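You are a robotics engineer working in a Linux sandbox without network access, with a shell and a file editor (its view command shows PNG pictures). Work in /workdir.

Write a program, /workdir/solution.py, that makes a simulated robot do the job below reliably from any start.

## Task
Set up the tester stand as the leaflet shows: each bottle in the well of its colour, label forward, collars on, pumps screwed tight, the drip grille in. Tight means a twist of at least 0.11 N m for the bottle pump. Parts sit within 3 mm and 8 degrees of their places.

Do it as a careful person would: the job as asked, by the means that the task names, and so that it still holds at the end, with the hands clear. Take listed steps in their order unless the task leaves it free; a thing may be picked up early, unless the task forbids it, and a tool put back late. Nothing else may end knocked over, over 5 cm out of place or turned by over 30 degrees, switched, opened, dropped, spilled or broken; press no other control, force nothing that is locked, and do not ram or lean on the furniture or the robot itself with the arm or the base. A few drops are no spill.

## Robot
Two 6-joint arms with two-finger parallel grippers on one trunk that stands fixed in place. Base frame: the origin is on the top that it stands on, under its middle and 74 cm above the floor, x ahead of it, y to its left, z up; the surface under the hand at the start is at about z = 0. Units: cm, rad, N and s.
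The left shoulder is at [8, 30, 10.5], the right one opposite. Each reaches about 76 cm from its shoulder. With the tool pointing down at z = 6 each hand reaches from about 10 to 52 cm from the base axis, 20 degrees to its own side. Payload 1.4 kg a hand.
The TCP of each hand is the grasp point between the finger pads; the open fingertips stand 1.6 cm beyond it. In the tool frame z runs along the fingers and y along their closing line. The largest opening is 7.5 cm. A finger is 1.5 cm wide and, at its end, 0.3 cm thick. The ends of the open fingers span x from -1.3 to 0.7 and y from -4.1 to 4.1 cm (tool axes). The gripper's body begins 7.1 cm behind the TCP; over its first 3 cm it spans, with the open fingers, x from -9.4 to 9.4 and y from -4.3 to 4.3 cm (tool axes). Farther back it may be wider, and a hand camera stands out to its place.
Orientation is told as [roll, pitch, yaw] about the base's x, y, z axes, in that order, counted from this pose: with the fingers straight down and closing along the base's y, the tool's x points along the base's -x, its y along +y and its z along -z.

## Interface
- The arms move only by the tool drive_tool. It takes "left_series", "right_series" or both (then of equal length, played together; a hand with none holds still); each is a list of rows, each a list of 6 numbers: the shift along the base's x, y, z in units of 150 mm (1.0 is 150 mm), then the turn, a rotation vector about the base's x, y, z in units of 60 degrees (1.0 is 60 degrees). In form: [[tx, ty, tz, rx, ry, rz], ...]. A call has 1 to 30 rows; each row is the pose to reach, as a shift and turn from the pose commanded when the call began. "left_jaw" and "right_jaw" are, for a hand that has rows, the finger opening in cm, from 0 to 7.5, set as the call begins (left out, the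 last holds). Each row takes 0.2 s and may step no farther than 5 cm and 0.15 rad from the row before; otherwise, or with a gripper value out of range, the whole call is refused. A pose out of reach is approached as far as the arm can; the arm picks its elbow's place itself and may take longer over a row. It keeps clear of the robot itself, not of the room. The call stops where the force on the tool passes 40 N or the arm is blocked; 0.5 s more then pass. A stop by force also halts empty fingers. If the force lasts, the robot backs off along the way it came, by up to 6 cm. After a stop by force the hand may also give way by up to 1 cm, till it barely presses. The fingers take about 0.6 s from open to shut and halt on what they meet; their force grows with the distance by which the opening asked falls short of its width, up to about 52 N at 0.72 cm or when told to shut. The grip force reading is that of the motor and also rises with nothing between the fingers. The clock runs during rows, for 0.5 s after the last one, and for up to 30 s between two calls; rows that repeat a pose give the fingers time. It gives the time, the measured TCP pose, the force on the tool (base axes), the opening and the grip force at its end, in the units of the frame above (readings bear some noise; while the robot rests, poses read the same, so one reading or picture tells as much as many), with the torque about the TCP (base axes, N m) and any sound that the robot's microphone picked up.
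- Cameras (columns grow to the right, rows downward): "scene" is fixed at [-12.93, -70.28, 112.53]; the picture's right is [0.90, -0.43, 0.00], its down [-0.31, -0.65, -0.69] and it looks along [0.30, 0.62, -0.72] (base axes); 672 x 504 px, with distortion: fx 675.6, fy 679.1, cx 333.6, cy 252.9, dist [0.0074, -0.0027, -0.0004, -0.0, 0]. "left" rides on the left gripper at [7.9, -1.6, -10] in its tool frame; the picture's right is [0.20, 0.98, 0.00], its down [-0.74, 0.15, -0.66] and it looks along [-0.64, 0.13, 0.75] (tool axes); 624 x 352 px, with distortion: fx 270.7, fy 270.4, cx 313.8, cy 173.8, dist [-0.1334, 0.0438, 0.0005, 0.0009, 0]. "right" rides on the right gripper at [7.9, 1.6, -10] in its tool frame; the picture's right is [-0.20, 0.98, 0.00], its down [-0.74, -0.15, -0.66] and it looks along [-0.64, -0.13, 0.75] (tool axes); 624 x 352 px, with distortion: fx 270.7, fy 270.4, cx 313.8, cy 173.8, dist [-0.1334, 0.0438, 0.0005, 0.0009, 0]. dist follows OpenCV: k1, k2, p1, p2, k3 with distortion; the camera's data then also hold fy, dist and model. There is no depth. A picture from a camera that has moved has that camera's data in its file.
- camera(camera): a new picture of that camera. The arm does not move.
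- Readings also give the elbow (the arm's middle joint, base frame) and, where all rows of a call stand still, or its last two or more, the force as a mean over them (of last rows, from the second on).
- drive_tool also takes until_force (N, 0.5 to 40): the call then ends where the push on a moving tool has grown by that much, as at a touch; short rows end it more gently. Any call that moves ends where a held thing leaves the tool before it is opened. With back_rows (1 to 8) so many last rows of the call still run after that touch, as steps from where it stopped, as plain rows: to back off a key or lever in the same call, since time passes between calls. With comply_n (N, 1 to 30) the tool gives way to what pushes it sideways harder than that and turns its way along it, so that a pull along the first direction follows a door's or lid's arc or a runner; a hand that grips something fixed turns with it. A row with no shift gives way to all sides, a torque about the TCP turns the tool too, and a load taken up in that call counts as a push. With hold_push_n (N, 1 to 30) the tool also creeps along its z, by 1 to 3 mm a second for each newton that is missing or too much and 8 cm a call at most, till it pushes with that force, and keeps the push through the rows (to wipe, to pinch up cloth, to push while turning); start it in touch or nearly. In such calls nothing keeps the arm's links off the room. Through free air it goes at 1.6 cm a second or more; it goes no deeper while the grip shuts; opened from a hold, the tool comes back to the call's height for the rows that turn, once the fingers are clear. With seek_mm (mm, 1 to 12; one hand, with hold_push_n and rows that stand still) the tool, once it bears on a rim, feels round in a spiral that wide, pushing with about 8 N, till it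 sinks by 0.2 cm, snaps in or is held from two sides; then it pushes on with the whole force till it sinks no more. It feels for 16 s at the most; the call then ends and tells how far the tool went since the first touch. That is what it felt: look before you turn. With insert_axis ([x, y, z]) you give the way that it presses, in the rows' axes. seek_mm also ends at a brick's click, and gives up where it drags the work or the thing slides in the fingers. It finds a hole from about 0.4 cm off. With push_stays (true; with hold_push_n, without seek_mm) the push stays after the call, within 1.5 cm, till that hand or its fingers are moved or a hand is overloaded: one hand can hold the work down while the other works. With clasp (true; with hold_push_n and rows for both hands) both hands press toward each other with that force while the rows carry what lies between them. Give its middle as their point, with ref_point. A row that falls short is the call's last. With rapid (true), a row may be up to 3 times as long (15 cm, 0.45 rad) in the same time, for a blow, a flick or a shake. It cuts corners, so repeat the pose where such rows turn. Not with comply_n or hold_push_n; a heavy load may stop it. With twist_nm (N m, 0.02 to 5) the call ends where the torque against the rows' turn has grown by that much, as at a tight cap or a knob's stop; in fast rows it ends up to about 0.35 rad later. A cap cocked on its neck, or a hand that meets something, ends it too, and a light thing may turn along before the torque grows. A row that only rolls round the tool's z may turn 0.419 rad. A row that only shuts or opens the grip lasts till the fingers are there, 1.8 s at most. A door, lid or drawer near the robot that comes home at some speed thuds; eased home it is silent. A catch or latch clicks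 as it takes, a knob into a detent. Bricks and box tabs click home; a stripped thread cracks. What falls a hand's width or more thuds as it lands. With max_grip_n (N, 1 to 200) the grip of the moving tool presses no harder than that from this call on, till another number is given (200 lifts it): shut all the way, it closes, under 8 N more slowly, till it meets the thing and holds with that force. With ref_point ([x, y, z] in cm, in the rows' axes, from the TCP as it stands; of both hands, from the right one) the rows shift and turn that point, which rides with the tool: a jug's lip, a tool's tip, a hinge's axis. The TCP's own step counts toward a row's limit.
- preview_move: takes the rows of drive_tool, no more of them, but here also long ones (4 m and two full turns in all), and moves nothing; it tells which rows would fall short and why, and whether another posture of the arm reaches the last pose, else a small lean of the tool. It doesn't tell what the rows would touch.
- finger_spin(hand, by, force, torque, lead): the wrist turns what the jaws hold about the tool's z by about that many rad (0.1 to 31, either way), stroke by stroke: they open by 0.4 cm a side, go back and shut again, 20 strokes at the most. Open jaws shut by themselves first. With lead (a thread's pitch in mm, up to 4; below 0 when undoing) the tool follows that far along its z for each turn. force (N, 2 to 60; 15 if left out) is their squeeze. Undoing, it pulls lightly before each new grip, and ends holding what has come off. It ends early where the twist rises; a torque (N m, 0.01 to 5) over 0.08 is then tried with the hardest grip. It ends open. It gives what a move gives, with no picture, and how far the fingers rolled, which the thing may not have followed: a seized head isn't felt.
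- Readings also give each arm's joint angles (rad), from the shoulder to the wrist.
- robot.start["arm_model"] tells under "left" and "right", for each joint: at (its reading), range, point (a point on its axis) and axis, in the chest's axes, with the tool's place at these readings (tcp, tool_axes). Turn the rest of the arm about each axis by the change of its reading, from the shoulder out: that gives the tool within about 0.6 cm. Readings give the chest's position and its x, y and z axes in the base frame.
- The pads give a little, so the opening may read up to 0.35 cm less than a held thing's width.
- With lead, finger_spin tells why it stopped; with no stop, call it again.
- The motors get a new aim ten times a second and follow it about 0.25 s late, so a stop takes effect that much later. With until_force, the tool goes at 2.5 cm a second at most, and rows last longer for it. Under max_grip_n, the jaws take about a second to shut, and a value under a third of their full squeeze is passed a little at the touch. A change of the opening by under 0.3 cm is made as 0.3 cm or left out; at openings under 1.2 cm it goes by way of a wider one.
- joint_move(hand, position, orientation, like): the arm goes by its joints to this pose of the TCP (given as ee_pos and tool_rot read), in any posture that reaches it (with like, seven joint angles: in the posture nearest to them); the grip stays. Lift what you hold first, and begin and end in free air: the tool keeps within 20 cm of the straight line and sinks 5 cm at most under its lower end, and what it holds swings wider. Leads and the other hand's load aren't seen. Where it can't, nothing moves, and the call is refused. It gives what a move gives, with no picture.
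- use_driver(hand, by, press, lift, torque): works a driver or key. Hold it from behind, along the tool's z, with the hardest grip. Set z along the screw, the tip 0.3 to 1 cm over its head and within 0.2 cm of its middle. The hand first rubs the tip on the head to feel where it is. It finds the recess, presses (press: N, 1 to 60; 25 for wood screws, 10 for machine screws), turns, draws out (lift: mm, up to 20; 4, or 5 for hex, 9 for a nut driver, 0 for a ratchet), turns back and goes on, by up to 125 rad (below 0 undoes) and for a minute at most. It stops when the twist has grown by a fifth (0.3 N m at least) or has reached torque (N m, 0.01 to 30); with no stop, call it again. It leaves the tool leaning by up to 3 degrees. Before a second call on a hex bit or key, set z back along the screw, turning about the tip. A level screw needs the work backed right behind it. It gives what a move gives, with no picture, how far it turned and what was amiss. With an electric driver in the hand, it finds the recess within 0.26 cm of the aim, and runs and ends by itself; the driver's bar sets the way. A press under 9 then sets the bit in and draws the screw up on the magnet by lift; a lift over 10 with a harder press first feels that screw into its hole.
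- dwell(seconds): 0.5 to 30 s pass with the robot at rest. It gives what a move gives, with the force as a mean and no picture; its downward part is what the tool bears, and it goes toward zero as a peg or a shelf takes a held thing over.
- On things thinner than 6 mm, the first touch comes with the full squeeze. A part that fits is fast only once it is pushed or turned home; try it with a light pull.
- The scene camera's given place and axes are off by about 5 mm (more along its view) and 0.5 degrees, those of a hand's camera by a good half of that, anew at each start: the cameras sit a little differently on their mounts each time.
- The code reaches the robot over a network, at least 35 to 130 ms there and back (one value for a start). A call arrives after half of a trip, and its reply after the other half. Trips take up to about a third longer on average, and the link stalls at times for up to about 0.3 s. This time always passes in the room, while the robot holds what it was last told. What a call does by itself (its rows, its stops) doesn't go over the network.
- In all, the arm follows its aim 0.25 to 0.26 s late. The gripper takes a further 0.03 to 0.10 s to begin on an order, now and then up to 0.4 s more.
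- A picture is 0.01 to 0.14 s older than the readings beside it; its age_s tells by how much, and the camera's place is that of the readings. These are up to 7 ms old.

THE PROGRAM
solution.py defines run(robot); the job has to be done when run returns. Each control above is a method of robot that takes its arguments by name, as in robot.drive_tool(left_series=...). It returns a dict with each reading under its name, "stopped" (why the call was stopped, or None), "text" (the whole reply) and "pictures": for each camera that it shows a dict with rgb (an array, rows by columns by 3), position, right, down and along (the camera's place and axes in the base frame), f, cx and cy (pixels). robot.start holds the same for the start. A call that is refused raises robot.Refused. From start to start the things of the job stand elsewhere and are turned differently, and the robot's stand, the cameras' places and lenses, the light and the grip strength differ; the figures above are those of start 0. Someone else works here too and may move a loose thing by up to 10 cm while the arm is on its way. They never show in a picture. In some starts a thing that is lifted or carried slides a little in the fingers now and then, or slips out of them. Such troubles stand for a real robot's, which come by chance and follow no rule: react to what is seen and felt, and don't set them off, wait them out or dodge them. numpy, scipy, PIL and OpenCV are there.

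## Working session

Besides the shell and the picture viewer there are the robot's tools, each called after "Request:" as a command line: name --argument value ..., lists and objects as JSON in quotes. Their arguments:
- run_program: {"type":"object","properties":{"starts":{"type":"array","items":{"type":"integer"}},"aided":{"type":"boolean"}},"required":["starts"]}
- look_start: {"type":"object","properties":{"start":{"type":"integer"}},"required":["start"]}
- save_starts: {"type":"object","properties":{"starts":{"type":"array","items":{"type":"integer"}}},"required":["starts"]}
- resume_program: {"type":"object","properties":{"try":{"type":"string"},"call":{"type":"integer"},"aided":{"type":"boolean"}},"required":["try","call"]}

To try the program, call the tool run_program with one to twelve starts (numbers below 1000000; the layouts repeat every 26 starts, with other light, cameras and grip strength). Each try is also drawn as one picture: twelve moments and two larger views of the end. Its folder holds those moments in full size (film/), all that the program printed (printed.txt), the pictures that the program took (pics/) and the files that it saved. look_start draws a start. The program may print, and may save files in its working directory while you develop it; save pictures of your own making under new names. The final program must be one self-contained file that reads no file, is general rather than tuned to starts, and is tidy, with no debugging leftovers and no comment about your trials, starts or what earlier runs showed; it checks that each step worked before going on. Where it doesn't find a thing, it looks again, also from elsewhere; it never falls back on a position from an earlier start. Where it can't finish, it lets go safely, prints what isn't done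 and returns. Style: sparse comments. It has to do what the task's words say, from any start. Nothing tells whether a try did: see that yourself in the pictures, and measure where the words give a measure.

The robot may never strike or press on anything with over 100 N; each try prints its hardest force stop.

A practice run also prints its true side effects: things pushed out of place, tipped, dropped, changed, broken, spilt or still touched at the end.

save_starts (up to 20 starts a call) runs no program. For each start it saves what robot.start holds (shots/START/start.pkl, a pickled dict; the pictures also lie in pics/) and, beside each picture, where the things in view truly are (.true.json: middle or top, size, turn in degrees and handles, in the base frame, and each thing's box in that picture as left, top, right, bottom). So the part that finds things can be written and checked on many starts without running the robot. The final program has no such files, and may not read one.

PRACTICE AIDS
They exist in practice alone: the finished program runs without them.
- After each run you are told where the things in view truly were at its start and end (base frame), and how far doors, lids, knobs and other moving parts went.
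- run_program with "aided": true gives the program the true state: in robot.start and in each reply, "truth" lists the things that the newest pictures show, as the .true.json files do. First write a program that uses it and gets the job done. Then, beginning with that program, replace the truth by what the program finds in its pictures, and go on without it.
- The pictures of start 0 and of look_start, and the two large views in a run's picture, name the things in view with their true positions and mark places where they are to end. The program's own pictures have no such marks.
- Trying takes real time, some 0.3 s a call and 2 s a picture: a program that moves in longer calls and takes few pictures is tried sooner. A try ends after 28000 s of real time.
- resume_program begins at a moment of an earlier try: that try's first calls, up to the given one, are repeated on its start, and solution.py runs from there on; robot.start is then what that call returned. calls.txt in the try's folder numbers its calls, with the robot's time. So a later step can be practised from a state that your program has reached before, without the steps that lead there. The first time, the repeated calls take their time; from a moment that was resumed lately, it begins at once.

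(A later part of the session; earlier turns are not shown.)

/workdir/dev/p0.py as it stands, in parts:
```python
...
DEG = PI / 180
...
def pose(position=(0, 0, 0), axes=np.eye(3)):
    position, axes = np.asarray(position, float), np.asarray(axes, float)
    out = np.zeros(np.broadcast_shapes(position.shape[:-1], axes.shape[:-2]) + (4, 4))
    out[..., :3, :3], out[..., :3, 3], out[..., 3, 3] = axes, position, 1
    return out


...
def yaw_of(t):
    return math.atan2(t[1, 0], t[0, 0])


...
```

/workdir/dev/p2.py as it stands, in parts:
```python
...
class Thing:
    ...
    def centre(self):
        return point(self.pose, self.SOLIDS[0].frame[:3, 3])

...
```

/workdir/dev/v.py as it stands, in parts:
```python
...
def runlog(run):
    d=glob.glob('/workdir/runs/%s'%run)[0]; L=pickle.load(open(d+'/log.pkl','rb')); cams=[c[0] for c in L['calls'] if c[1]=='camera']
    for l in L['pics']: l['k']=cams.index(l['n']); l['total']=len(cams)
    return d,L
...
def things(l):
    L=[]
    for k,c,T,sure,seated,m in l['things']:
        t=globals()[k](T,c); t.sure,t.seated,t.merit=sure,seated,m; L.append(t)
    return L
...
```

```bash
cd /workdir/dev; cat p9.py; grep -n "class Grille" -A52 p2.py
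```

```text
# ---------------------------------------------------------------- taking things and putting them in place

# where an opening is tried for, in units of its play: along the camera's view, and across it
BESIDE = ((0, 0), (0, 0), (-1, 0), (1, 0), (-2, 0), (2, 0), (0, 1), (0, -1))


def levelled(place, axes):
    """The place, turned about the vertical so that it matches those axes best."""
    match = axes[:2, :2] @ place[:2, :2].T
    return turned(place, math.atan2(match[1, 0] - match[0, 1], np.trace(match)) * EZ, place[:3, 3])


class Hands(Planner):
    def back_off(self, arm, distance):
        """Draws the hand back along its fingers, or as nearly so as the arm can."""
        inward = unit((arm.base - arm.tool[:3, 3]) * (1, 1, 0))
        ways = unit(-arm.tool[:3, 2] + np.array([0 * EZ, 0.5 * EZ, 0.4 * inward, -0.4 * inward, 2 * EZ]))
        tools = shifted(arm.tool, distance * np.r_[ways, 0.6 * ways])
        margins = arm.solve(inv(arm.error) @ tools)[1]
        arm.line(tools[np.minimum(margins, 0.01).argmax()], exact=False)

    def edge_away(self, arm):
        """Takes an arm that is hemmed in a little way toward more room."""
        room, count = self.room(arm), 200
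        shifts = self.random.normal(0, 1.1, (count, 3)) + self.random.uniform(0, 3, (count, 2)) @ [EZ, -arm.tool[:3, 2]]
        leans = pose(axes=rot(self.random.normal(0, 0.07, (count, 3))))
        q, margin = arm.solve(inv(arm.error) @ shifted(arm.tool @ leans, shifts))
        gaps = np.array([room.clearance(arm.q + share * (q - arm.q), arm.balls(), 0.5) for share in np.linspace(0, 1, 6)])
        unfit = (margin < 0) | (travel(arm.q, q) > 6)
        worth = gaps[-1] + 5 * (gaps.min(0) - gaps[0]) + 3 * np.minimum(margin, 0.2) - 99 * unfit
        if worth.max() > gaps[0, 0]:
            arm.glide([q[worth.argmax()]], 0.3)

    def watch(self, arm, picture):
        """Makes sure that the load lies in the hand as it did; one that has slid badly is to be put down and retaken."""
        grip = arm.grip
        if self.see_load(arm, picture) and isinstance(arm.load, Bottle) and self.read_label(arm.load, picture):
            arm.grip, arm.seized = arm.grip @ flat(0, 0, PI), arm.seized @ flat(0, 0, PI)
            arm.sight = picture, arm.seized
            raise Trouble(f"the {arm.load} has its label on the other side")
        slid = step_between(grip, arm.grip)
        if norm(slid[:3]) > 0.8 or norm(slid[3:5]) > 0.15 or abs(slid[5]) > 0.3:
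            arm.setbacks += 2 * (norm(slid[3:5]) > 0.2 if isinstance(arm.load, Pump) else norm(slid[:3]) > 1.5)
            raise Trouble(f"the {arm.load} has slid in the fingers")

    def has_risen(self, bottle, picture, rise):
        """Whether a seated bottle and its collar are rather seen that much above their seats."""
        parts = [part for part in self.seated((Bottle, Collar)) if norm((part.pose - bottle.pose)[:2, 3]) < 2]
        spread = 0.25, 0.25, 0.15, 0.03, 0.03, 0.02
        still, risen = (sum(Fit(part.draw, shifted(part.pose, up * EZ), [picture], spread, (6, 4, 2),
                                covers=self.covers(*parts)).support for part in parts) for up in (0, rise))
        return risen > 1.2 * still + 5

    def withdraw(self, arm, shift):
        """Tells whether the load came away by that shift; a pump that has caught in its thread is lowered again."""
        for bottle in self.seated(Bottle):
            if isinstance(arm.load, Pump) and norm((arm.tool @ arm.grip)[:3, 3] - point(bottle.pose, Pump.REST * EZ)) < 1.2:
                start = arm.tool
                with contextlib.suppress(Trouble):
                    arm.line(shifted(start, 1.3 * EZ), 4)
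                rise = (arm.tool - start)[2, 3]
                if rise < 0.6 or self.has_risen(bottle, self.look(arm.hand), rise):
                    with contextlib.suppress(Trouble):
                        arm.line(shifted(arm.tool, -(rise + 0.2) * EZ), 3, free=False)
                    return False
                shift = np.maximum(shift[2] - rise, 0) * EZ
        arm.line(shifted(arm.tool, shift), 6)
        return True

    def approach(self, move):
        """Brings the open fingers round the thing, looking at it twice on the way."""
        arm, thing = move.arm, move.thing
        self.go(arm, arm.solve(stations(thing, thing.pose @ move.grip, LIFT)[1])[0], move.opening)
        for back in (1.8, 0):
            planned = thing.pose
            if thing not in self.notice(self.look(arm.hand)) and not (thing.sure and (thing.failures > 1 or not back)):
                raise Trouble(f"the {thing} is not seen where it was")
            room, tool = self.room(arm, thing), thing.pose @ move.grip
            room.ground = self.level(thing) - 0.2
            q = arm.solve(inv(arm.error) @ tool[None])[0]
            if thing.pose[:3, 0] @ planned[:3, 0] < 0.9 and not isinstance(thing, Collar):
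                raise Trouble(f"the {thing} lies otherwise than it seemed")
            if (arm.solve(tool)[1] < 0.01
                    or room.clearance(q, gripper_balls(arm.hand, move.opening), 1)[0] < -0.05 - thing.daring):
                raise Trouble(f"the {thing} can't be taken as planned")
            arm.line(tool @ pose((0, 0, -back)), 6 if back else 3.5)
        arm.settle(tool, 0.25, weights=(1, 1, 1.5))
        if norm(point(arm.tool, PADS) - point(tool, PADS)) > 0.7:
            thing.tried += 2 * [(arm, tool)]
            self.back_off(arm, thing.BACK)
            raise Trouble(f"the {arm.hand} hand doesn't get to the {thing}")

    def release(self, arm, opening):
        back = arm.load.BACK
        arm.let_go(opening)
        self.back_off(arm, back)

    def pick(self, move):
        arm, thing = move.arm, move.thing
        thing.tried.append((arm, thing.pose @ move.grip))
        self.approach(move)
        grip = inv(arm.tool) @ thing.pose
        arm.jaws(0, thing.SQUEEZE)
        arm.load, arm.grip, arm.span, arm.sharp, arm.setbacks = thing, squeezed(thing, grip), arm.width, 0.8, 0
        arm.seized = arm.grip
        if not max(move.width - 0.45, 0.12) < arm.span < move.width + 0.45:
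            self.release(arm, move.opening)
            self.doubt(thing)
            raise Trouble(f"the fingers closed to {arm.span:.1f} cm on the {thing}")
        if isinstance(thing, Bottle):
            arm.sight = self.snap(arm.hand), arm.grip
        if self.withdraw(arm, self.way_out(thing)):
            self.watch(arm, self.look(arm.hand))
        else:
            thing.seated = True
            self.release(arm, move.opening)

    def rake(self, thing):
        """Draws a thing that no grip reaches nearer, under the tips of the shut fingers."""
        arm = min(self.arms.values(), key=lambda arm: norm(thing.centre - arm.base))
        thing.raked += 1
        (tool, shift), top = self.rake_for(thing, arm), thing.top
        self.go(arm, arm.solve(shifted(tool, 0.25 * shift + LIFT))[0], 0)
        self.notice(self.look(arm.hand))
        if not thing.sure or norm(thing.top - top) > 1.5:
            raise Trouble(f"the {thing} is not seen where it was")
        tool = shifted(tool, thing.top - top)
        arm.line(shifted(tool, EZ), 5, exact=False)
        shares = np.r_[np.zeros(6), np.linspace(0, 1, 22)]
        depths = np.r_[np.linspace(-0.6, 1.3, 6), np.linspace(1.5, 2.1, 3), np.full(19, 2.1)]
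        self.doubt(thing)
        arm.follow(arm.solve(inv(arm.error) @ shifted(tool, np.outer(shares, shift) - np.outer(depths, EZ)))[0], free=False)
        thing.pose = shifted(thing.pose, shift)
        arm.line(shifted(arm.tool, LIFT), exact=False)

    def height(self, arm, seat):
        return (arm.tool @ arm.grip - seat)[2, 3]

    def hover(self, arm, target, bottle, height, within):
        """Holds the load that high over its target, as the hand's camera sees both; gives the target in the base frame."""
        thing = arm.load
        on_neck = isinstance(thing, Pump) and height < 4
        lowest = (circle(1.2, 0, 4) if bottle and height < 4
                  else thing.skin[thing.skin[:, 2] < thing.skin[:, 2].min() + 0.01])
        for k in range(4):
            picture = self.look(arm.hand, bottle)
            if not on_neck:
                self.watch(arm, picture)
            seat = levelled(self.stand.pose @ target, arm.tool @ arm.grip) if bottle else self.stand.pose @ target
            tool, marks = shifted(seat, height * EZ) @ inv(arm.grip), carry(arm.grip, np.r_[lowest, [4 * EZ]])
            if arm.miss(tool, marks) < within * (1 + 0.25 * k):
                break
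            arm.settle(tool, 0.7 * within, marks)
        if arm.miss(tool, marks) > 1.0:
            arm.setbacks += 1
            raise Trouble(f"the {thing} is held up over its seat")
        return seat

    def sink(self, arm, seat, height):
        """Lowers the load step by step, with a light push where it sticks; tells whether it got there."""
        start = self.height(arm, seat)
        for level in np.linspace(start, height, 2 + int(max(start - height, 0) / 1.5))[1:]:
            for push in (0, 0.6):
                arm.line(shifted(seat, (level - push) * EZ) @ inv(arm.grip), 3, free=False)
                behind = self.height(arm, seat) - max(level, 0)
                if not 0.35 < behind < 0.95:
                    break
            if behind > 0.42:
                return False
        return True

    def pass_gate(self, arm, target, bottle, gate):
        """Takes the load through one opening; where it is held up, lifts it and tries beside."""
        along = unit(-arm.tool[:3, 0] * (1, 1, 0) + arm.tool[:3, 2] * (1, 1, 0)) @ self.stand.pose[:3, :3]
        seat = levelled(self.stand.pose @ target, arm.tool @ arm.grip) if bottle else self.stand.pose @ target
        for ahead, across in BESIDE:
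            q = arm.solve(shifted(seat, 0.3 * EZ)[None] @ inv(arm.grip))[0]
            if self.room(arm, alone=True).clearance(q, gripper_balls(arm.hand, arm.width), 0.75)[0] < -0.4:
                arm.setbacks += 1
                raise Trouble(f"the hand has no room to put the {arm.load} in as it is held")
            arm.line(shifted(seat, (gate.entry + 0.5) * EZ) @ inv(arm.grip), 4)
            offset = gate.play * (ahead * along + across * np.cross(EZ, along))
            seat = self.hover(arm, shifted(target, offset), bottle, gate.entry + 0.4, 0.5 * gate.play)
            if (self.sink(arm, seat, gate.inside)
                    or not self.withdraw(arm, (gate.entry + 0.5 - self.height(arm, seat)) * EZ)):
                return seat
        arm.setbacks += 2
        raise Trouble(f"the {arm.load} doesn't go in")

    def insert(self, arm, target, bottle):
        """Takes the load to its seat, or else straight out again."""
        thing, seat = arm.load, self.stand.pose @ target
        try:
            for gate in thing.GATES:
                seat = self.pass_gate(arm, target, bottle, gate)
            if gate.inside > thing.RELEASE + 0.2:
                self.sink(arm, seat, thing.RELEASE)
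        except Trouble:
            if self.withdraw(arm, max(thing.hover - self.height(arm, seat), 0) * EZ):
                raise
        return levelled(self.stand.pose @ target, arm.tool @ arm.grip) if bottle else self.stand.pose @ target

    def set_down(self, arm):
        """Lowers a load for which there is no place, as far as it goes, and lets it go."""
        thing, place = arm.load, arm.tool @ arm.grip
        with contextlib.suppress(Trouble):
            self.sink(arm, shifted(place, -carry(place, thing.skin)[:, 2].min() * EZ), 0)
        thing.pose = arm.tool @ arm.grip
        self.doubt(thing)
        self.release(arm, 7.5)

    def put(self, move, bottle):
        """Brings the load to the move's target, a seat or a spot on the table, and lets it go there."""
        arm, thing = move.arm, move.thing
        above = shifted(self.stand.pose @ move.target, thing.hover * EZ if move.final else LIFT)
        tilt = max(thing.tilt, angle_between(above[:3, 2], EZ), 0.2) + 0.3
        upright = (arm.grip[:3, 2], tilt) if isinstance(thing, Bottle) else None
        self.go(arm, arm.solve(above @ inv(arm.grip))[0], upright=upright)
        picture = self.look(arm.hand, bottle)
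        self.watch(arm, picture)
        if move.final:
            place = self.insert(arm, move.target, bottle)
        else:
            self.notice(picture)
            place = self.stand.pose @ move.target
            if self.gaps(thing, place[None], self.standing())[0] < 0.5:
                raise Trouble(f"the spot for the {thing} is taken")
            self.sink(arm, place, -0.7)
            arm.line(shifted(arm.tool, 0.1 * EZ), 3, free=False)
        thing.pose, thing.spread, thing.tried = place, np.diag(np.square(thing.SPREAD)) / 8, []
        self.release(arm, move.opening)
        return self.look(arm.hand, bottle)
289:class Grille(Thing):
290-    TOP, SLOTS, GATES = 1.4, np.arange(-13.0, 14), (Gate(0.6, -0.3, 0.22),)
291-    SPREAD, FINEST, PROUD = (0.3, 0.3, 0.3, 0.012, 0.012, 0.03), 2, 0.33
292-    SOLIDS = (block(14, 1.8, 0, TOP),)
293-
294-    def draw(self, edges):
295-        if unit(edges.eye - self.TOP * EZ)[2] > 0.12:
296-            edges.rectangles(grid(self.SLOTS, [0], [self.TOP]), 0.21, 1.5, "shade")
297-
298-    def odds(self, place):
299-        return 1.0 if place[2, 2] > 0.9995 else 0.85
300-
301-    @property
302-    def ready(self):
303-        return abs(self.pose[2, 1]) < 0.5
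304-
305-    def rests(self):
306-        """One that stands on its edge is put down so far tilted that it falls flat."""
307-        axes = rot(0 * EX if self.ready else math.copysign(0.7, self.pose[2, 1]) * EX)
308-        return pose(-(self.skin @ axes[2]).min() * EZ, axes)[None]
309-
310-    def grips(self):
311-        turn, lean, x = grid([0, PI], np.arange(-32, 33, 8) * DEG, [-4, -2, 0, 2, 4]).T
312-        cost = 10 * lean ** 2 + 0.2 * (x - 1.5 * np.cos(turn)) ** 2
313-        if self.ready:
314-            return with_openings(pinching(leaning(turn, lean), x, 0.65), 3.6, cost)
315-        up = np.sign(self.pose[2, 1])
316-        edge = pose((0, -1.8 * up, self.TOP / 2), rot(-up * PI / 2 * EX))
317-        return with_openings(edge @ pinching(leaning(turn, lean), x, 2.0), self.TOP, cost)
318-
319-
320-class Pump(Thing):
321-    """Its origin is under the cap, with the head toward +z and the spout toward +x."""
322-
323-    TIP, REST, GATES = -7.1, 10.5, (Gate(8.0, 4.8, 0.6), Gate(0.9, -0.2, 0.22))
324-    # the turn from where the thread takes till it is tight, and from where an undone pump rests till it takes again
325-    THREAD, SLACK = 730 * DEG, 16 * DEG
326-    wound, aimings, tight, begun_anew = 0.0, 0, False, False
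327-    SHAFTS = (Shaft(pose(0.6 * EZ), 2.9, 3.04, 4.3), Shaft(pose(-6.2 * EZ), 4.0, 0.44, 2.1),
328-              Shaft(hinge(1, PI / 2, (1.9, 0, 3.72)), 0.7, 0.73, 2.0))
329-    SPREAD, FAINT, ASTRAY, PROUD = (1.2, 1.2, 0.6, 0.14, 0.14, 0.14), 0.43, 1.1, 1.4
330-    SOLIDS = (drum(1.52, 0, 1.85), drum(1.35, 1.85, 4.25), block(0.375, 0.36, 1.05, 2.95, at=hinge(1, PI / 2, 3.725 * EZ)),
331-              drum(0.42, -1.6, 0), drum(0.22, TIP, -1.6))
332-    CAP = np.r_[circle(1.54, 0), circle(1.54, 1.85)]
333-    HEAD = np.r_[circle(1.35, 2.45), circle(1.35, 3.9), circle(1.05, 4.25)]
334-    SPOUT = grid([1.2, 2.95], [-0.36, 0.36], [3.35, 4.1])
335-    HOUSING = np.r_[circle(0.42, 0, 12), circle(0.42, -1.2, 12), circle(0.22, -1.8, 12)]
336-    TUBE = np.r_[circle(0.22, -2, 12), circle(0.22, TIP + 0.4, 12), circle(0.15, TIP, 12)]
337-
338-    def draw(self, edges):
339-        edges.outline(self.CAP, "ink", 0.25, behind=[self.HEAD, self.HOUSING, self.SPOUT])
340-        edges.outline(self.HEAD, "ink", 0.25, behind=[self.CAP, self.SPOUT])
341-        edges.outline(self.SPOUT, "ink", 0.2, behind=[self.HEAD, self.CAP])
```

```bash
cd /workdir/dev; cat > /tmp/z5.py <<'EOF'
from v import *
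for run,hi in (('050_start3061',262),('050_start3059',215),('050_start3055',125),('050_start3057',125)):
    d,L=runlog(run); last=None; print(run)
    for l in L['pics']:
        if l['n']>hi or not l['truth'] or l['n']<45: continue
        g=[t for t in l['truth'] if 'grille' in t['name']]
        T=[t for t in things(l) if isinstance(t,Grille)]
        if g and g[0]['centre'][2]<3.9 and l['width']>4.5:
            s=(g[0]['centre'],g[0]['yaw'],g[0]['tilt'])
            print('  ',l['n'],s,[(t.centre.round(1).tolist(),round(yaw_of(t.pose)/DEG)) for t in T],'stand',things(l)[0].pose[:3,3].round(1).tolist())
EOF
PYTHONPATH=.:$PYTHONPATH python /tmp/z5.py | cut -c1-170; awk -F'[# ]' '$2>=232 && $2<275' ../runs/050_start3061/out.txt | cut -c1-170; awk -F'[# ]' '$2>=187 && $2<215' ../runs/050_start3059/out.txt | cut -c1-170; grep -n "def align_grille" -A28 p5.py; grep -n "def see_load" -A40 p6.py
```

```text
050_start3061
   45 ([21.7, 20.4, 0.7], 86.0, 0) [([21.9, 20.1, 1.0], 86)] stand [33.9, -7.1, 0.0]
   48 ([21.7, 20.4, 0.7], 86.0, 0) [([21.9, 20.1, 1.0], 86)] stand [33.9, -7.1, 0.0]
   50 ([21.7, 20.4, 0.7], 86.0, 0) [([21.7, 20.3, 0.8], 85)] stand [33.9, -7.1, 0.0]
   52 ([21.7, 20.4, 0.7], 86.0, 0) [([21.7, 20.2, 0.8], 85)] stand [33.9, -7.1, 0.0]
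   85 ([22.0, 19.9, 0.7], 85.0, 0) [([30.4, -7.1, 3.3], 90)] stand [33.9, -7.1, 0.0]
   87 ([22.0, 19.9, 0.7], 85.0, 0) [([30.4, -7.1, 3.3], 90)] stand [33.9, -7.1, 0.0]
   91 ([22.0, 19.9, 0.7], 85.0, 0) [([30.4, -7.1, 3.3], 90), ([22.0, 17.7, 0.8], 85)] stand [33.9, -7.1, 0.0]
   93 ([22.0, 19.9, 0.7], 85.0, 0) [([22.1, 19.8, 0.8], 85)] stand [33.9, -7.1, 0.0]
   95 ([22.2, 14.4, 0.7], 85.0, 0) [([22.1, 14.3, 0.8], 85)] stand [33.9, -7.1, 0.0]
   98 ([22.3, 10.4, 0.7], 85.0, 0) [([22.7, 13.8, 1.1], 85)] stand [33.9, -7.1, 0.0]
   100 ([22.3, 10.4, 0.7], 85.0, 0) [([22.7, 13.8, 1.2], 85)] stand [33.9, -7.1, 0.0]
   132 ([30.1, -9.8, 3.6], 90.0, 1) [([30.3, -7.1, 3.3], 90)] stand [33.8, -7.1, 0.0]
   134 ([30.1, -9.8, 3.6], 90.0, 1) [([30.3, -6.9, 3.5], 90)] stand [33.8, -7.1, 0.0]
   136 ([30.1, -9.8, 3.6], 90.0, 1) [([30.3, -6.9, 3.5], 90)] stand [33.8, -7.1, 0.0]
   138 ([30.1, -9.8, 3.6], 90.0, 1) [([30.3, -6.9, 3.6], 90)] stand [33.8, -7.1, 0.0]
   164 ([30.1, -10.0, 3.6], 90.0, 1) [([30.3, -7.1, 3.3], 90)] stand [33.8, -7.1, 0.0]
   166 ([30.1, -10.0, 3.6], 90.0, 1) [([30.2, -7.0, 3.5], 90)] stand [33.8, -7.1, 0.0]
   168 ([30.1, -10.0, 3.6], 90.0, 1) [([30.3, -7.0, 3.6], 90)] stand [33.8, -7.1, 0.0]
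   170 ([30.1, -10.0, 3.6], 90.0, 1) [([30.3, -7.1, 3.6], 90)] stand [33.8, -7.1, 0.0]
   200 ([30.1, -10.3, 3.6], 90.0, 1) [([30.3, -7.1, 3.3], 90)] stand [33.8, -7.1, 0.0]
   202 ([30.1, -10.3, 3.6], 90.0, 1) [([30.2, -7.3, 3.5], 90)] stand [33.8, -7.1, 0.0]
   204 ([30.1, -10.3, 3.6], 90.0, 1) [([30.3, -7.4, 3.6], 90)] stand [33.8, -7.1, 0.0]
   206 ([30.1, -10.3, 3.6], 90.0, 1) [([30.2, -7.4, 3.6], 90)] stand [33.8, -7.1, 0.0]
   218 ([30.2, -10.3, 3.6], 90.0, 1) [([30.3, -7.1, 3.3], 90)] stand [33.8, -7.1, 0.0]
   220 ([30.2, -10.3, 3.6], 90.0, 1) [([30.3, -7.3, 3.5], 90)] stand [33.8, -7.1, 0.0]
   224 ([30.2, -10.3, 3.6], 90.0, 1) [([30.4, -10.3, 3.7], 90)] stand [33.9, -7.1, 0.0]
   226 ([30.2, -10.3, 3.6], 90.0, 1) [([30.4, -10.4, 3.7], 90)] stand [33.9, -7.1, 0.0]
   228 ([30.2, -10.3, 3.6], 90.0, 1) [([30.3, -10.4, 3.7], 90)] stand [33.9, -7.1, 0.0]
   257 ([30.1, -7.0, 3.3], 90.0, 0) [([30.3, -7.1, 3.3], 90)] stand [33.8, -7.1, 0.0]
   259 ([30.1, -7.0, 3.3], 90.0, 0) [([30.3, -7.1, 3.3], 90)] stand [33.8, -7.1, 0.0]
   261 ([30.1, -7.0, 3.3], 90.0, 0) [([30.3, -7.1, 3.3], 90)] stand [33.8, -7.1, 0.0]
050_start3059
   45 ([21.0, 4.9, 0.7], -87.0, 0) [([21.3, 5.3, 1.1], 92)] stand [33.7, -26.9, 0.0]
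   47 ([21.0, 4.9, 0.7], -87.0, 0) [([21.2, 5.1, 0.8], 93)] stand [33.7, -26.9, 0.0]
   50 ([21.0, 4.9, 0.7], -87.0, 0) [([21.0, 5.7, 1.3], 94)] stand [33.7, -26.9, 0.0]
   52 ([20.0, 10.9, 0.7], -87.0, 0) [([20.7, 5.6, 1.3], 92)] stand [33.7, -26.9, 0.0]
   54 ([19.4, 14.4, 0.7], -87.0, 0) [([20.1, 6.0, 1.2], 93)] stand [33.7, -26.9, 0.0]
   76 ([30.1, -17.8, 3.7], -90.0, 2) [([30.2, -26.9, 3.3], 90)] stand [33.7, -26.9, 0.0]
   78 ([30.1, -17.8, 3.7], -90.0, 2) [([30.1, -26.7, 3.5], 90)] stand [33.7, -26.9, 0.0]
   80 ([30.1, -17.8, 3.7], -90.0, 2) [([30.1, -26.7, 3.5], 90)] stand [33.7, -26.9, 0.0]
   82 ([30.1, -17.8, 3.7], -90.0, 2) [([30.1, -26.7, 3.5], 90)] stand [33.7, -26.9, 0.0]
   94 ([30.1, -18.0, 3.7], -90.0, 2) [([30.2, -26.9, 3.3], 90)] stand [33.7, -26.9, 0.0]
   96 ([30.1, -18.0, 3.7], -90.0, 2) [([30.1, -26.9, 3.5], 90)] stand [33.6, -26.9, 0.0]
   98 ([30.1, -18.0, 3.7], -90.0, 2) [([30.1, -26.9, 3.5], 90)] stand [33.7, -26.9, 0.0]
   100 ([30.1, -18.0, 3.7], -90.0, 2) [([30.1, -26.9, 3.6], 90)] stand [33.7, -26.9, 0.0]
   131 ([30.1, -17.7, 3.7], -90.0, 2) [([30.1, -26.9, 3.3], 90)] stand [33.6, -26.9, 0.0]
   133 ([30.1, -17.7, 3.7], -90.0, 2) [([30.1, -26.6, 3.5], 90)] stand [33.6, -26.9, 0.0]
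   135 ([30.1, -17.7, 3.7], -90.0, 2) [([30.1, -26.6, 3.5], 90)] stand [33.6, -26.9, 0.0]
   137 ([30.1, -17.7, 3.7], -90.0, 2) [([30.1, -26.6, 3.6], 90)] stand [33.6, -26.9, 0.0]
   166 ([30.1, -18.0, 3.7], -90.0, 2) [([30.1, -26.9, 3.3], 90)] stand [33.6, -26.9, 0.0]
   168 ([30.1, -18.0, 3.7], -90.0, 2) [([30.1, -26.9, 3.5], 90)] stand [33.6, -26.9, 0.0]
   172 ([30.1, -18.0, 3.7], -90.0, 2) [([30.1, -26.9, 3.5], 90)] stand [33.6, -26.9, 0.0]
   174 ([30.1, -18.0, 3.7], -90.0, 2) [([30.1, -16.8, 3.9], 90)] stand [33.6, -26.9, 0.0]
   176 ([30.1, -18.0, 3.7], -90.0, 2) [([30.0, -17.8, 3.9], 90)] stand [33.7, -26.9, 0.0]
   178 ([30.1, -18.0, 3.7], -90.0, 2) [([30.0, -17.8, 3.9], 90)] stand [33.6, -26.9, 0.0]
   181 ([30.1, -18.0, 3.7], -90.0, 2) [([30.1, -17.9, 3.8], 90)] stand [33.6, -27.0, 0.0]
   183 ([30.1, -18.0, 3.7], -90.0, 2) [([30.1, -17.9, 3.8], 90)] stand [33.6, -27.0, 0.0]
050_start3055
   45 ([15.3, -23.6, 0.7], 133.0, 0) [([14.9, -23.7, 0.7], 133)] stand [43.0, -16.5, 0.0]
   47 ([15.3, -23.6, 0.7], 133.0, 0) [([15.0, -23.8, 0.7], 133)] stand [43.0, -16.5, 0.0]
   78 ([40.2, -18.8, 3.6], -45.0, 1) [([40.4, -18.9, 3.3], -45)] stand [42.9, -16.5, 0.0]
   80 ([40.2, -18.8, 3.6], -45.0, 1) [([40.2, -18.8, 3.6], -45)] stand [42.9, -16.5, 0.0]
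   82 ([40.2, -18.8, 3.6], -45.0, 1) [([40.2, -18.7, 3.6], -45)] stand [42.9, -16.5, 0.0]
   84 ([40.2, -18.8, 3.6], -45.0, 1) [([40.1, -18.8, 3.6], -45)] stand [42.9, -16.5, 0.0]
   114 ([40.4, -19.0, 3.3], 135.0, 0) [([40.4, -19.0, 3.3], 135)] stand [42.9, -16.5, 0.0]
   116 ([40.4, -19.0, 3.3], 135.0, 0) [([40.4, -19.0, 3.3], 135)] stand [42.9, -16.5, 0.0]
   118 ([40.4, -19.0, 3.3], 135.0, 0) [([40.4, -19.0, 3.3], 135)] stand [42.9, -16.5, 0.0]
050_start3057
   45 ([20.5, 12.9, 0.7], -84.0, 0) [([20.3, 13.0, 0.5], 95)] stand [34.0, -17.0, 0.0]
   48 ([20.5, 12.9, 0.7], -84.0, 0) [([20.9, 12.9, 1.0], 95)] stand [34.0, -17.0, 0.0]
   51 ([20.5, 12.9, 0.7], -84.0, 0) [([20.7, 12.6, 0.8], 96)] stand [33.9, -17.1, 0.0]
   53 ([20.5, 12.9, 0.7], -84.0, 0) [([20.5, 12.6, 0.8], 95)] stand [33.9, -17.1, 0.0]
   85 ([30.2, -16.7, 3.6], -90.0, 1) [([30.4, -17.1, 3.3], 90)] stand [33.9, -17.1, 0.0]
   87 ([30.2, -16.7, 3.6], -90.0, 1) [([30.4, -16.9, 3.6], 90)] stand [33.9, -17.1, 0.0]
   90 ([30.2, -16.7, 3.6], -90.0, 1) [([30.4, -16.8, 3.7], 90)] stand [33.9, -17.1, 0.0]
   92 ([30.2, -16.7, 3.6], -90.0, 1) [([30.4, -16.9, 3.7], 90)] stand [33.9, -17.2, 0.0]
   109 ([30.2, -17.1, 3.3], -90.0, 0) [([30.5, -17.2, 3.3], 90)] stand [34.0, -17.2, 0.0]
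   111 ([30.2, -17.1, 3.3], -90.0, 0) [([30.5, -17.2, 3.3], 90)] stand [34.0, -17.2, 0.0]
   113 ([30.2, -17.1, 3.3], -90.0, 0) [([30.5, -17.2, 3.3], 90)] stand [34.0, -17.2, 0.0]
   118 ([30.2, -17.1, 3.3], -90.0, 0) [([30.5, -17.2, 3.3], 90)] stand [34.0, -17.2, 0.0]
   120 ([30.2, -17.1, 3.3], -90.0, 0) [([30.4, -17.2, 3.3], 90)] stand [33.9, -17.2, 0.0]
   122 ([30.2, -17.1, 3.3], -90.0, 0) [([30.4, -17.2, 3.3], 90)] stand [33.9, -17.2, 0.0]
#232   held w 3.53 q 0.84 (-0.00 0.05 0.04|0.0 -0.0 0.0)
#232 PUT grille right cost 1.0 lean 8 open 5.9 FINAL t 330
#253   hover (-0.05 -0.01 0.06|-0.2 -0.0 -0.1) S err (-0.07 0.07 -0.01|-0.0 -0.1 -0.1)
#254   sink -0.3 True (0.11 0.05 -0.00|0.1 -0.2 0.0) [-0.3, -1.1, 6.0]
#257   SEAT grille True (-0.00 0.10 0.08|0.4 0.1 -0.0)
#257 PICK green bottle right cost 4.0 lean 45 open 7.0 FINAL [32. 19.  0.] t 350
#266   held w 4.55 q 0.78 (-0.21 0.05 0.03|0.0 -0.5 0.1)
#266 PUT green bottle right cost 0.2 lean 46 open 6.9 FINAL t 361
#187   held w 3.55 q 0.90 (-0.21 0.02 -0.01|0.0 -0.4 -0.0)
#187 PUT grille right cost 1.0 lean 0 open 5.9 FINAL t 307
#209   hover (-0.11 0.21 -0.13|0.6 0.1 -0.1) S err (0.03 -0.04 0.01|-0.0 0.0 0.1)
#211   sink -0.3 False (-0.10 0.24 0.46|-0.1 0.1 -0.2) [-0.6, 1.4, 15.5]
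183:def align_grille(picture, place, sideways=0.3, turn=0.025, lengthwise=0, depth=1.2):
184-    def in_plane(side, angle):
185-        across = np.arange(-side, side + 0.01, 0.15 + 0.15 * (side > 0.5))
186-        return grid(PHASES, across, [0], [0], [0], np.linspace(-angle, angle, 7))
187-
188-    place = best_striped(picture, place, in_plane(sideways, turn), ACROSS, lengthwise)
189-    toward = unit(point(inv(place), picture.pose[:3, 3]) * (0, 1, 1) - Grille.TOP * EZ)
190-    along, nearer, pitch = grid(PHASES, np.arange(-depth, depth + 0.01, 0.15),
191-                                np.arange(-0.047 * depth, 0.05 * depth, 0.007)).T
192-    steps = np.c_[np.outer(along, EX) + np.outer(nearer, toward), np.outer(pitch, np.cross(EX, toward))]
193-    place = best_striped(picture, place, steps, [[-0.5, 0.5]], lengthwise)
194-    return best_striped(picture, place, in_plane(0.3, 0.025), ACROSS, lengthwise)
195-
196-
197-def grille_on_edge(picture, place):
198-    """The pose in which a grille on its long edge gives the stripes that seem to lie level at that place."""
199-    side = -np.sign(point(inv(place), picture.pose[:3, 3])[1])
200-    middle = picture.on_level(picture.project(point(place, Grille.TOP * EZ)), place[2, 3] + 1.8)[0]
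201-    place = pose(middle, place[:3, :3] @ rot(side * PI / 2 * EX)) @ pose(-Grille.TOP * EZ)
202-    for shift, turn, count in ((1.6, 0.6, 25), (0.6, 0.06, 9), (0.3, 0.02, 5)):
203-        steps = grid(PHASES, [0], np.linspace(-shift, shift, 7), [0], np.linspace(-turn, turn, count), [0])
204-        place = best_striped(picture, place, steps, ACROSS, 15)
205-    return place
206-
207-
208-def guess_grilles(picture, free, colour, floors):
209-    """Stretches striped at the pitch of a grille's slots, each as a grille that lies level and as one that may not."""
210-    offsets, turns = grid(*[np.arange(-11.5, 12) / 4] * 2), np.arange(36) * PI / 36
211-    waves = (np.exp(2j * PI * offsets @ [np.cos(turns), np.sin(turns)]) * (norm(offsets) < 3)[:, None]).astype(np.complex64)
167:    def see_load(self, arm, picture):
168-        """Finds how the held thing lies in the hand, where it may have slid or swung; tells whether it was seen there."""
169-        thing, tool, covers, pictures = arm.load, picture.tool, self.covers(arm.load), [picture]
170-        thing.pose, tall = tool @ arm.grip, isinstance(thing, Bottle)
171-        still = tall and unmoved(thing, *arm.sight, picture)
172-        if still:
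173-            earlier, arm.seized = arm.sight
174-            earlier.pose = picture.pose
175-            pictures.append(earlier)
176-
177-        def fit(grip, slide, reaches):
178-            return Fit(thing.draw, tool @ grip, pictures, in_grip(thing, tool, grip, slide),
179-                       np.minimum(reaches, thing.FINEST), covers=covers)
180-
181-        def worth(fit):
182-            """A thing that is tilted toward the camera looks much like one that is tilted away."""
183-            swing = angle_between(fit.pose[:3, 2], (tool @ arm.seized)[:3, 2])
184-            return fit.support - {Pump: 50, Bottle: 25}.get(type(thing), 0) * swing
185-
186-        def search(starts):
187-            return max((fit(start, 0.2 if still else 0.35, (12, 7, 4, 3, 2)) for start in starts), key=worth)
188-
189-        best, starts = fit(arm.seized, 0.07, (4, 3, 2, 2)), [arm.seized]
190-        if best.quality < 0.85 * arm.sharp and not still:
191-            swing = min(0.45, 3 / norm(thing.skin).max())
192-            starts = slipped(tool, arm.seized, np.linspace(-swing, swing, 5), [0, 0.7, 1.5][:2 + tall])
193-            if isinstance(thing, Grille):
194-                starts = [squeezed(thing, inv(tool) @ align_grille(picture, tool @ start)) for start in starts[::2]]
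195-        other = search(starts)
196-        if max(best.quality, other.quality) < 0.5 and best.share > 0.2 and not (still or isinstance(thing, Grille)):
197-            starts = slipped(tool, arm.seized, np.arange(-4, 5) * 0.2, np.arange(6 if tall else 2) * 0.8, [-1.1, 0, 1.1])
198-            far = search(starts + ([] if tall else thing.variants(arm.seized)))
199-            other = far if far.quality > 0.55 and far.support > 22 else other
200-        moved = worth(other) > 1.1 * best.support + 2 and other.quality > 0.4
201-        if moved:
202-            best, grip = other, inv(tool) @ other.pose
203-            arm.seized = grip if isinstance(thing, Pump) else squeezed(thing, grip)
204-        seen = still or (best.quality > 0.3 and best.support > 8)
205-        if seen and moved and isinstance(thing, Grille):
206-            shift = pose((count_slots(picture, best.pose, covers) or 0) * EX)
207-            if abs(shift[0, 3]) < 3:
```

```bash
cd /workdir/dev; sed -n 150,182p p5.py; sed -n 208,255p p5.py; sed -n 1,70p p7.py; sed -n 86,150p p7.py; sed -n 207,214p p6.py; python v.py 050_start3059 1.0 52 54 59 72 76 78; cp /tmp/a.png /tmp/b.png;  python v.py 050_start3061 1.0 98 100 105 128 132 134
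```

```text
def count_slots(picture, place, covers):
    """How many slots farther on the grille truly lies, or None where neither of its ends is plain to see."""
    slots, eye = np.arange(-36.0, 37), point(inv(place), picture.pose[:3, 3])
    contrast = slot_contrast(picture, place[None], slots, [np.linspace(-1, 1, 7)])[0, :, 0]
    apart = strip_contrast(picture, place, slots)
    covered = covers.block(picture.pose[:3, 3], carry(place, grid(slots, [0], [Grille.TOP])))
    contrast[covered] = apart[covered] = np.nan
    shares = np.clip(contrast / ndimage.maximum_filter1d(np.maximum(np.nan_to_num(contrast), 0.08), 5), 0, 1)
    beyond = (slots * (slots - eye[0]) > 0) * np.nan_to_num(apart)
    by_tone = beyond / np.maximum(ndimage.maximum_filter1d(beyond, 5), 0.7)
    shares = np.maximum(shares, np.where(np.abs(slots) < 17, by_tone, 0))
    shift = best_run(np.minimum(shares[None, 3:-3], 0.7) - 0.35, 20)[1]
    for side in (-1, 1):
        last = 36 + shift + 13 * side
        inner, outer = last - side * np.arange(3), last + side * np.arange(1, 3)
        pitch = norm(np.diff(picture.project(carry(place, grid(slots[last] + (-0.5, 0.5), [0], [Grille.TOP]))), axis=0))
        stripes, tone, stray = contrast[inner].min(), beyond[inner].min(), contrast[outer].max()
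        striped = stripes > 0.13 and stray < 0.25 * stripes and not beyond[outer].min() > 0.5
        toned = tone > 0.4 and apart[outer].max() < 0.4 * tone and stray < 0.08
        if (striped and pitch > 3.8) or (toned and pitch > 2.8):
            return shift
    return None


def best_striped(picture, place, steps, rows, lengthwise):
    """Of the places that these steps lead to, the one at which a grille's slots match the picture best."""
    places = place @ pose(steps[:, :3] + Grille.TOP * EZ, rot(steps[:, 3:])) @ pose(-Grille.TOP * EZ)
    contrast = slot_contrast(picture, places, np.arange(-13.0 - lengthwise, 14 + lengthwise), rows)
    gains = np.sqrt(np.clip(contrast, 0, 0.5)).mean(2) - 0.2
    k, shift = best_run(gains - 0.004 * norm(steps * (1, 1, 1, 15, 15, 15))[:, None], lengthwise)
    return places[k] @ pose(shift * EX)


def guess_grilles(picture, free, colour, floors):
    """Stretches striped at the pitch of a grille's slots, each as a grille that lies level and as one that may not."""
    offsets, turns = grid(*[np.arange(-11.5, 12) / 4] * 2), np.arange(36) * PI / 36
    waves = (np.exp(2j * PI * offsets @ [np.cos(turns), np.sin(turns)]) * (norm(offsets) < 3)[:, None]).astype(np.complex64)
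    found = []
    for level in (0.0, Stand.TOP - 0.3):
        xs, ys, uv = from_above(picture, 0.25, level + Grille.TOP)
        shade, valid = sample(picture.mask("shade"), uv), sample(free.astype(np.float32), uv) > 0.99
        inner = cv2.erode(valid.astype(np.uint8), np.ones((5, 5)))
        ripple = np.clip(shade - cv2.GaussianBlur(shade, (0, 0), 2), -0.12, 0.12) * inner
        windows = np.lib.stride_tricks.sliding_window_view(ripple, (24, 24))[::6, ::6]
        i, j = np.nonzero(valid[12::6, 12::6][:windows.shape[0], :windows.shape[1]])
        strength = np.abs(windows[i, j].reshape(-1, 576) @ waves)
        found += [(strength[k].max(), flat(xs[6 * i[k] + 12], ys[6 * j[k] + 12], turns[strength[k].argmax()], level))
                  for k in (np.argsort(-strength.max(1))[:30] if len(i) else ()) if strength[k].max() > 2.5]
    taken = []
    for _, place in sorted(found, key=lambda item: -item[0]):
        middle = point(place, Grille.TOP * EZ)
        fitting = any(abs(spot[2] - middle[2]) < 1 for spot in floors(picture, picture.project(middle), Grille.TOP))
        if fitting and len(taken) < 3 and all(norm(middle - other) > 14 or middle[2] != other[2] for other in taken):
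            taken.append(middle)
            lying = align_grille(picture, place, 1.8, 0.1, 15)
            yield [lying], Grille.SPREAD
            if len(taken) == 1:
                yield [grille_on_edge(picture, place)], Grille.SPREAD
            if len(taken) == 1 and picture.scale(middle) > 7:
                yield [align_grille(picture, lying, 0.6, 0.05, 4, 3.3)], (0.4, 0.4, 0.6, 0.15, 0.15, 0.05)


GUESSES = {Bottle: guess_bottles, Collar: guess_collars, Pump: guess_pumps, Grille: guess_grilles}


def label_evidence(picture, bottle, covers):
    """Above 0 where the picture shows the label on the side where it should be, below 0 on the other side."""
    eye, (hue, saturation) = picture.pose[:3, 3], picture.chroma
    side = np.sign(point(inv(bottle.pose), eye)[1])
    marks = carry(bottle.pose, grid(np.linspace(-1.3, 1.3, 5), [1.8 * side], np.linspace(4.2, 7.7, 6)))
    facing, uv = side * bottle.pose[:3, 1] @ unit(eye - marks.mean(0)), picture.project(marks)
    seen = picture.shows(uv) & ~covers.block(eye, marks)
    if seen.mean() < 0.6:
        return 0.0
    tint = (saturation * np.cos((hue - PAINTS[bottle.colour][0]) * DEG)).astype(np.float32)
    bare = np.clip(2 * np.median(sample(tint, uv[seen])) / Bottle.BARE[bottle.colour] - 2, -1, 1)
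    # at a glancing angle the bare back may shine as white as the label
    clear = np.clip((facing - (0.25 if bare > 0 else 0.3)) / 0.2, 0, 1)
    return side * bare * clear * min(picture.scale(marks[0]) / 6, 2)




# ---------------------------------------------------------------- keeping track of the things

JITTER = np.diag(np.square([0.25, 0.25, 0.18, 0.012, 0.012, 0.02]))


class Lookout(Rig):
    """Finds the things, and finds them again when they have moved. A thing is sure once it was seen well from near."""

    def __init__(self, robot):
        super().__init__(robot)
        self.random, self.blanks = np.random.default_rng(0), {}
        self.tags = np.zeros((4, 4))
        self.firsts = [self.develop(hand, robot.start["pictures"][hand]) for hand in HANDS]
        self.cells, self.scanned, self.bare = np.zeros((0, 3)), np.zeros(0), 0.0

    def of_kind(self, kind, colour=None):
        return [thing for thing in self.things if isinstance(thing, kind) and colour in (None, thing.colour)]

    def missing(self):
        wanted = [(Bottle, colour, 1) for colour in COLOURS] + [(Collar, None, 4), (Pump, None, 4), (Grille, None, 1)]
        return [(kind, colour) for kind, colour, count in wanted if sum(t.sure for t in self.of_kind(kind, colour)) < count]

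    def on_table(self, points):
        """Whether points lie on the table round the stand, where an arm can get at them."""
        x, y, _ = carry(inv(self.stand.pose), points).T
        out = np.min([norm(points[:, :2] - base[:2]) for base in BASES.values()], 0)
        return (np.abs(x + 4) < 60) & (np.abs(y + 4) < 34) & (out > 7) & (out < 80) & (norm(points[:, :2]) > 6)

    def is_bare(self, points):
        """Whether the table itself has been seen all round under points."""
        bare = cv2.erode(cv2.morphologyEx(self.bare, cv2.MORPH_CLOSE, np.ones((5, 5))), np.ones((7, 7)))
        return sample(bare, (points[..., :2] - AREA[0])[..., ::-1]) > 0.7

    def floors(self, picture, uv, z):
        """The points seen at a pixel that are z above the table or above the stand's top."""
        spots = [picture.on_level(uv, z + level)[0] for level in (0, Stand.TOP)]
        low, high = [(np.abs(point(inv(self.stand.pose), p)[:2]) < (Stand.LENGTH, Stand.DEPTH)).all() for p in spots]
        return spots[1:] if low else spots if high else spots[:1]

    def in_view(self, picture, thing):
        marks = carry(thing.pose, thing.skin)
        return np.mean(picture.shows(picture.project(marks)) & ~self.covers(thing).block(picture.pose[:3, 3], marks))

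    def unexplained(self, picture, kind):
        mask = picture.hidden.copy()
        clouds = [corners(s) for t in self.standing() if t.sure and isinstance(t, (kind, Leaflet)) for s in t.solids()]
        clouds += [corners(s) for arm in self.arms.values() if arm.load for s in arm.load.solids(arm.tool @ arm.grip)]
        if kind in (Bottle, Collar):
            clouds.append(carry(self.stand.pose, grid([-15, 15], [-0.9, 0.2], [Stand.TOP])))
            if point(inv(self.stand.pose), picture.pose[:3, 3])[1] < -Stand.DEPTH:
                clouds.append(carry(self.stand.pose, grid([-16, 16], [-Stand.DEPTH], [0, Stand.TOP])))
        for cloud in clouds:
            picture.hide(cloud, 2, mask)
        return mask < 0.5

    def candidates(self, picture, kind, colour):
        """Things of one kind, fitted to what is still unexplained in the picture."""
        covers = self.covers()
        for starts, spread in GUESSES[kind](picture, self.unexplained(picture, kind), colour, self.floors):
            thing = kind(starts[0], colour)
            if self.on_table(thing.centre[None])[0] and self.in_view(picture, thing) > 0.15:
                fit = fit_thing(thing, picture, starts, spread, 1.8 if kind is Bottle else 0.9, covers)
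                thing.pose, thing.spread = fit.pose, fit.covariance
                thing.merit = fit.quality ** 2 * fit.share * thing.odds(fit.pose) * min(picture.scale(thing.centre), 14)
                if fit.quality > (0.2 if kind is Grille else 0.38) and fit.support > 6:
                    yield thing, fit

    def read_label(self, bottle, picture):
                    thing.pose = other.pose
        if isinstance(thing, Bottle) and scale > 6.5 and fit.quality > 0.5:
            self.read_label(thing, picture)
        if isinstance(thing, Grille):
            return (fit.quality > 0.55 and fit.share > 0.4 and scale > 7
                    and count_slots(picture, thing.pose, self.covers(thing)) == 0)
        eased = 0.04 * min(len(thing.views), 3)
        return (fit.quality > 0.58 - eased and fit.share > 0.6 - 1.5 * eased and scale > 9 - 12 * eased
                and (thing.ready or len(thing.views) > 2))

    def discover(self, picture, kind, colour):
        found = sorted(self.candidates(picture, kind, colour), key=lambda item: -item[0].merit)
        stale = [old for old in self.of_kind(kind, colour) if not old.sure]
        apart = {Grille: 15.0, Bottle: 5.0}.get(kind, 2.8)
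        for thing, fit in found:
            rivals = [old for old in self.of_kind(kind, colour) if norm(old.centre - thing.centre) < apart]
            if any(old not in stale for old in rivals):
                continue
            stale = [old for old in stale if old not in rivals]
            for old in rivals:
                if isinstance(thing, Bottle) and old.pose[:3, 0] @ thing.pose[:3, 0] < 0:
                    thing.pose = thing.pose @ flat(0, 0, PI)
                thing.views, thing.tried = old.views, old.tried
                thing.failures, thing.stuck, thing.raked = old.failures, old.stuck, old.raked
                thing.label = old.label * (abs(old.pose[:3, 0] @ thing.pose[:3, 0]) > 0.85)
            thing.sure = self.judge(thing, fit, picture) and (kind, colour) in self.missing()
            if thing.sure or all(thing.merit > 0.8 * old.merit for old in rivals):
                self.things = [old for old in self.things if old not in rivals] + [thing]
        for old in stale:
            if picture.camera != "scene" and picture.scale(old.centre) > 6 and self.in_view(picture, old) > 0.7:
                old.merit *= 0.3
        keep = (kind, colour) in self.missing()
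        self.things = [t for t in self.things if t.sure or t not in self.of_kind(kind, colour) or (keep and t.merit > 0.15)]

    def refit(self, thing, picture, slack=1.0):
        """Fits a known thing anew; None where the picture shows too little of it."""
        if self.in_view(picture, thing) < 0.2:
            return None
        starts = [thing.pose] + ([align_grille(picture, thing.pose, 0.6)] if isinstance(thing, Grille) else [])
        if isinstance(thing, Bottle) and slack > 2:
            starts += list(shifted(thing.pose, np.outer([-0.9, 0.9], EZ)))
        fit = fit_thing(thing, picture, starts, thing.spread + slack ** 2 * JITTER, 0.5 + 0.3 * slack,
                        self.covers(thing), thing.pose)
        return fit if fit.share > 0.2 and fit.expected > 10 else None

    def check(self, thing, picture):
        """Follows a sure thing in a new picture; tells whether it was seen where it should be."""
        scale = picture.scale(thing.centre)
        if picture.camera == "scene":
            fit = self.refit(thing, picture, 2.0) if self.calibration.count("scene") else None
        else:
            stretch = norm((thing.centre - self.arms[picture.camera].base)[:2])
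            fit = self.refit(thing, picture, np.interp(stretch, (58, 70), (1, 3))) if scale > 7 else None
        if fit is None:
            return False
        if fit.quality > 0.42 and fit.strain < 5:
            if scale > 8 and picture.camera != "scene" and fit.share > 0.3:
                thing.pose, thing.spread = fit.pose, fit.covariance
                self.judge(thing, fit, picture)
            return True
        if fit.share > 0.5 and (scale > 9 or fit.quality < (0.03 if isinstance(thing, Grille) else 0.2)):
            self.doubt(thing)
        return False

    def doubt(self, thing):
            if abs(shift[0, 3]) < 3:
                best.pose, arm.seized = best.pose @ shift, arm.seized @ shift
        if seen:
            arm.grip, arm.sharp = inv(tool) @ best.pose, best.quality if moved else max(best.quality, 0.9 * arm.sharp)
        if still or (seen and best.quality > 0.6):
            arm.sight = pictures[-1], arm.seized
        thing.pose = tool @ arm.grip
        return seen
```

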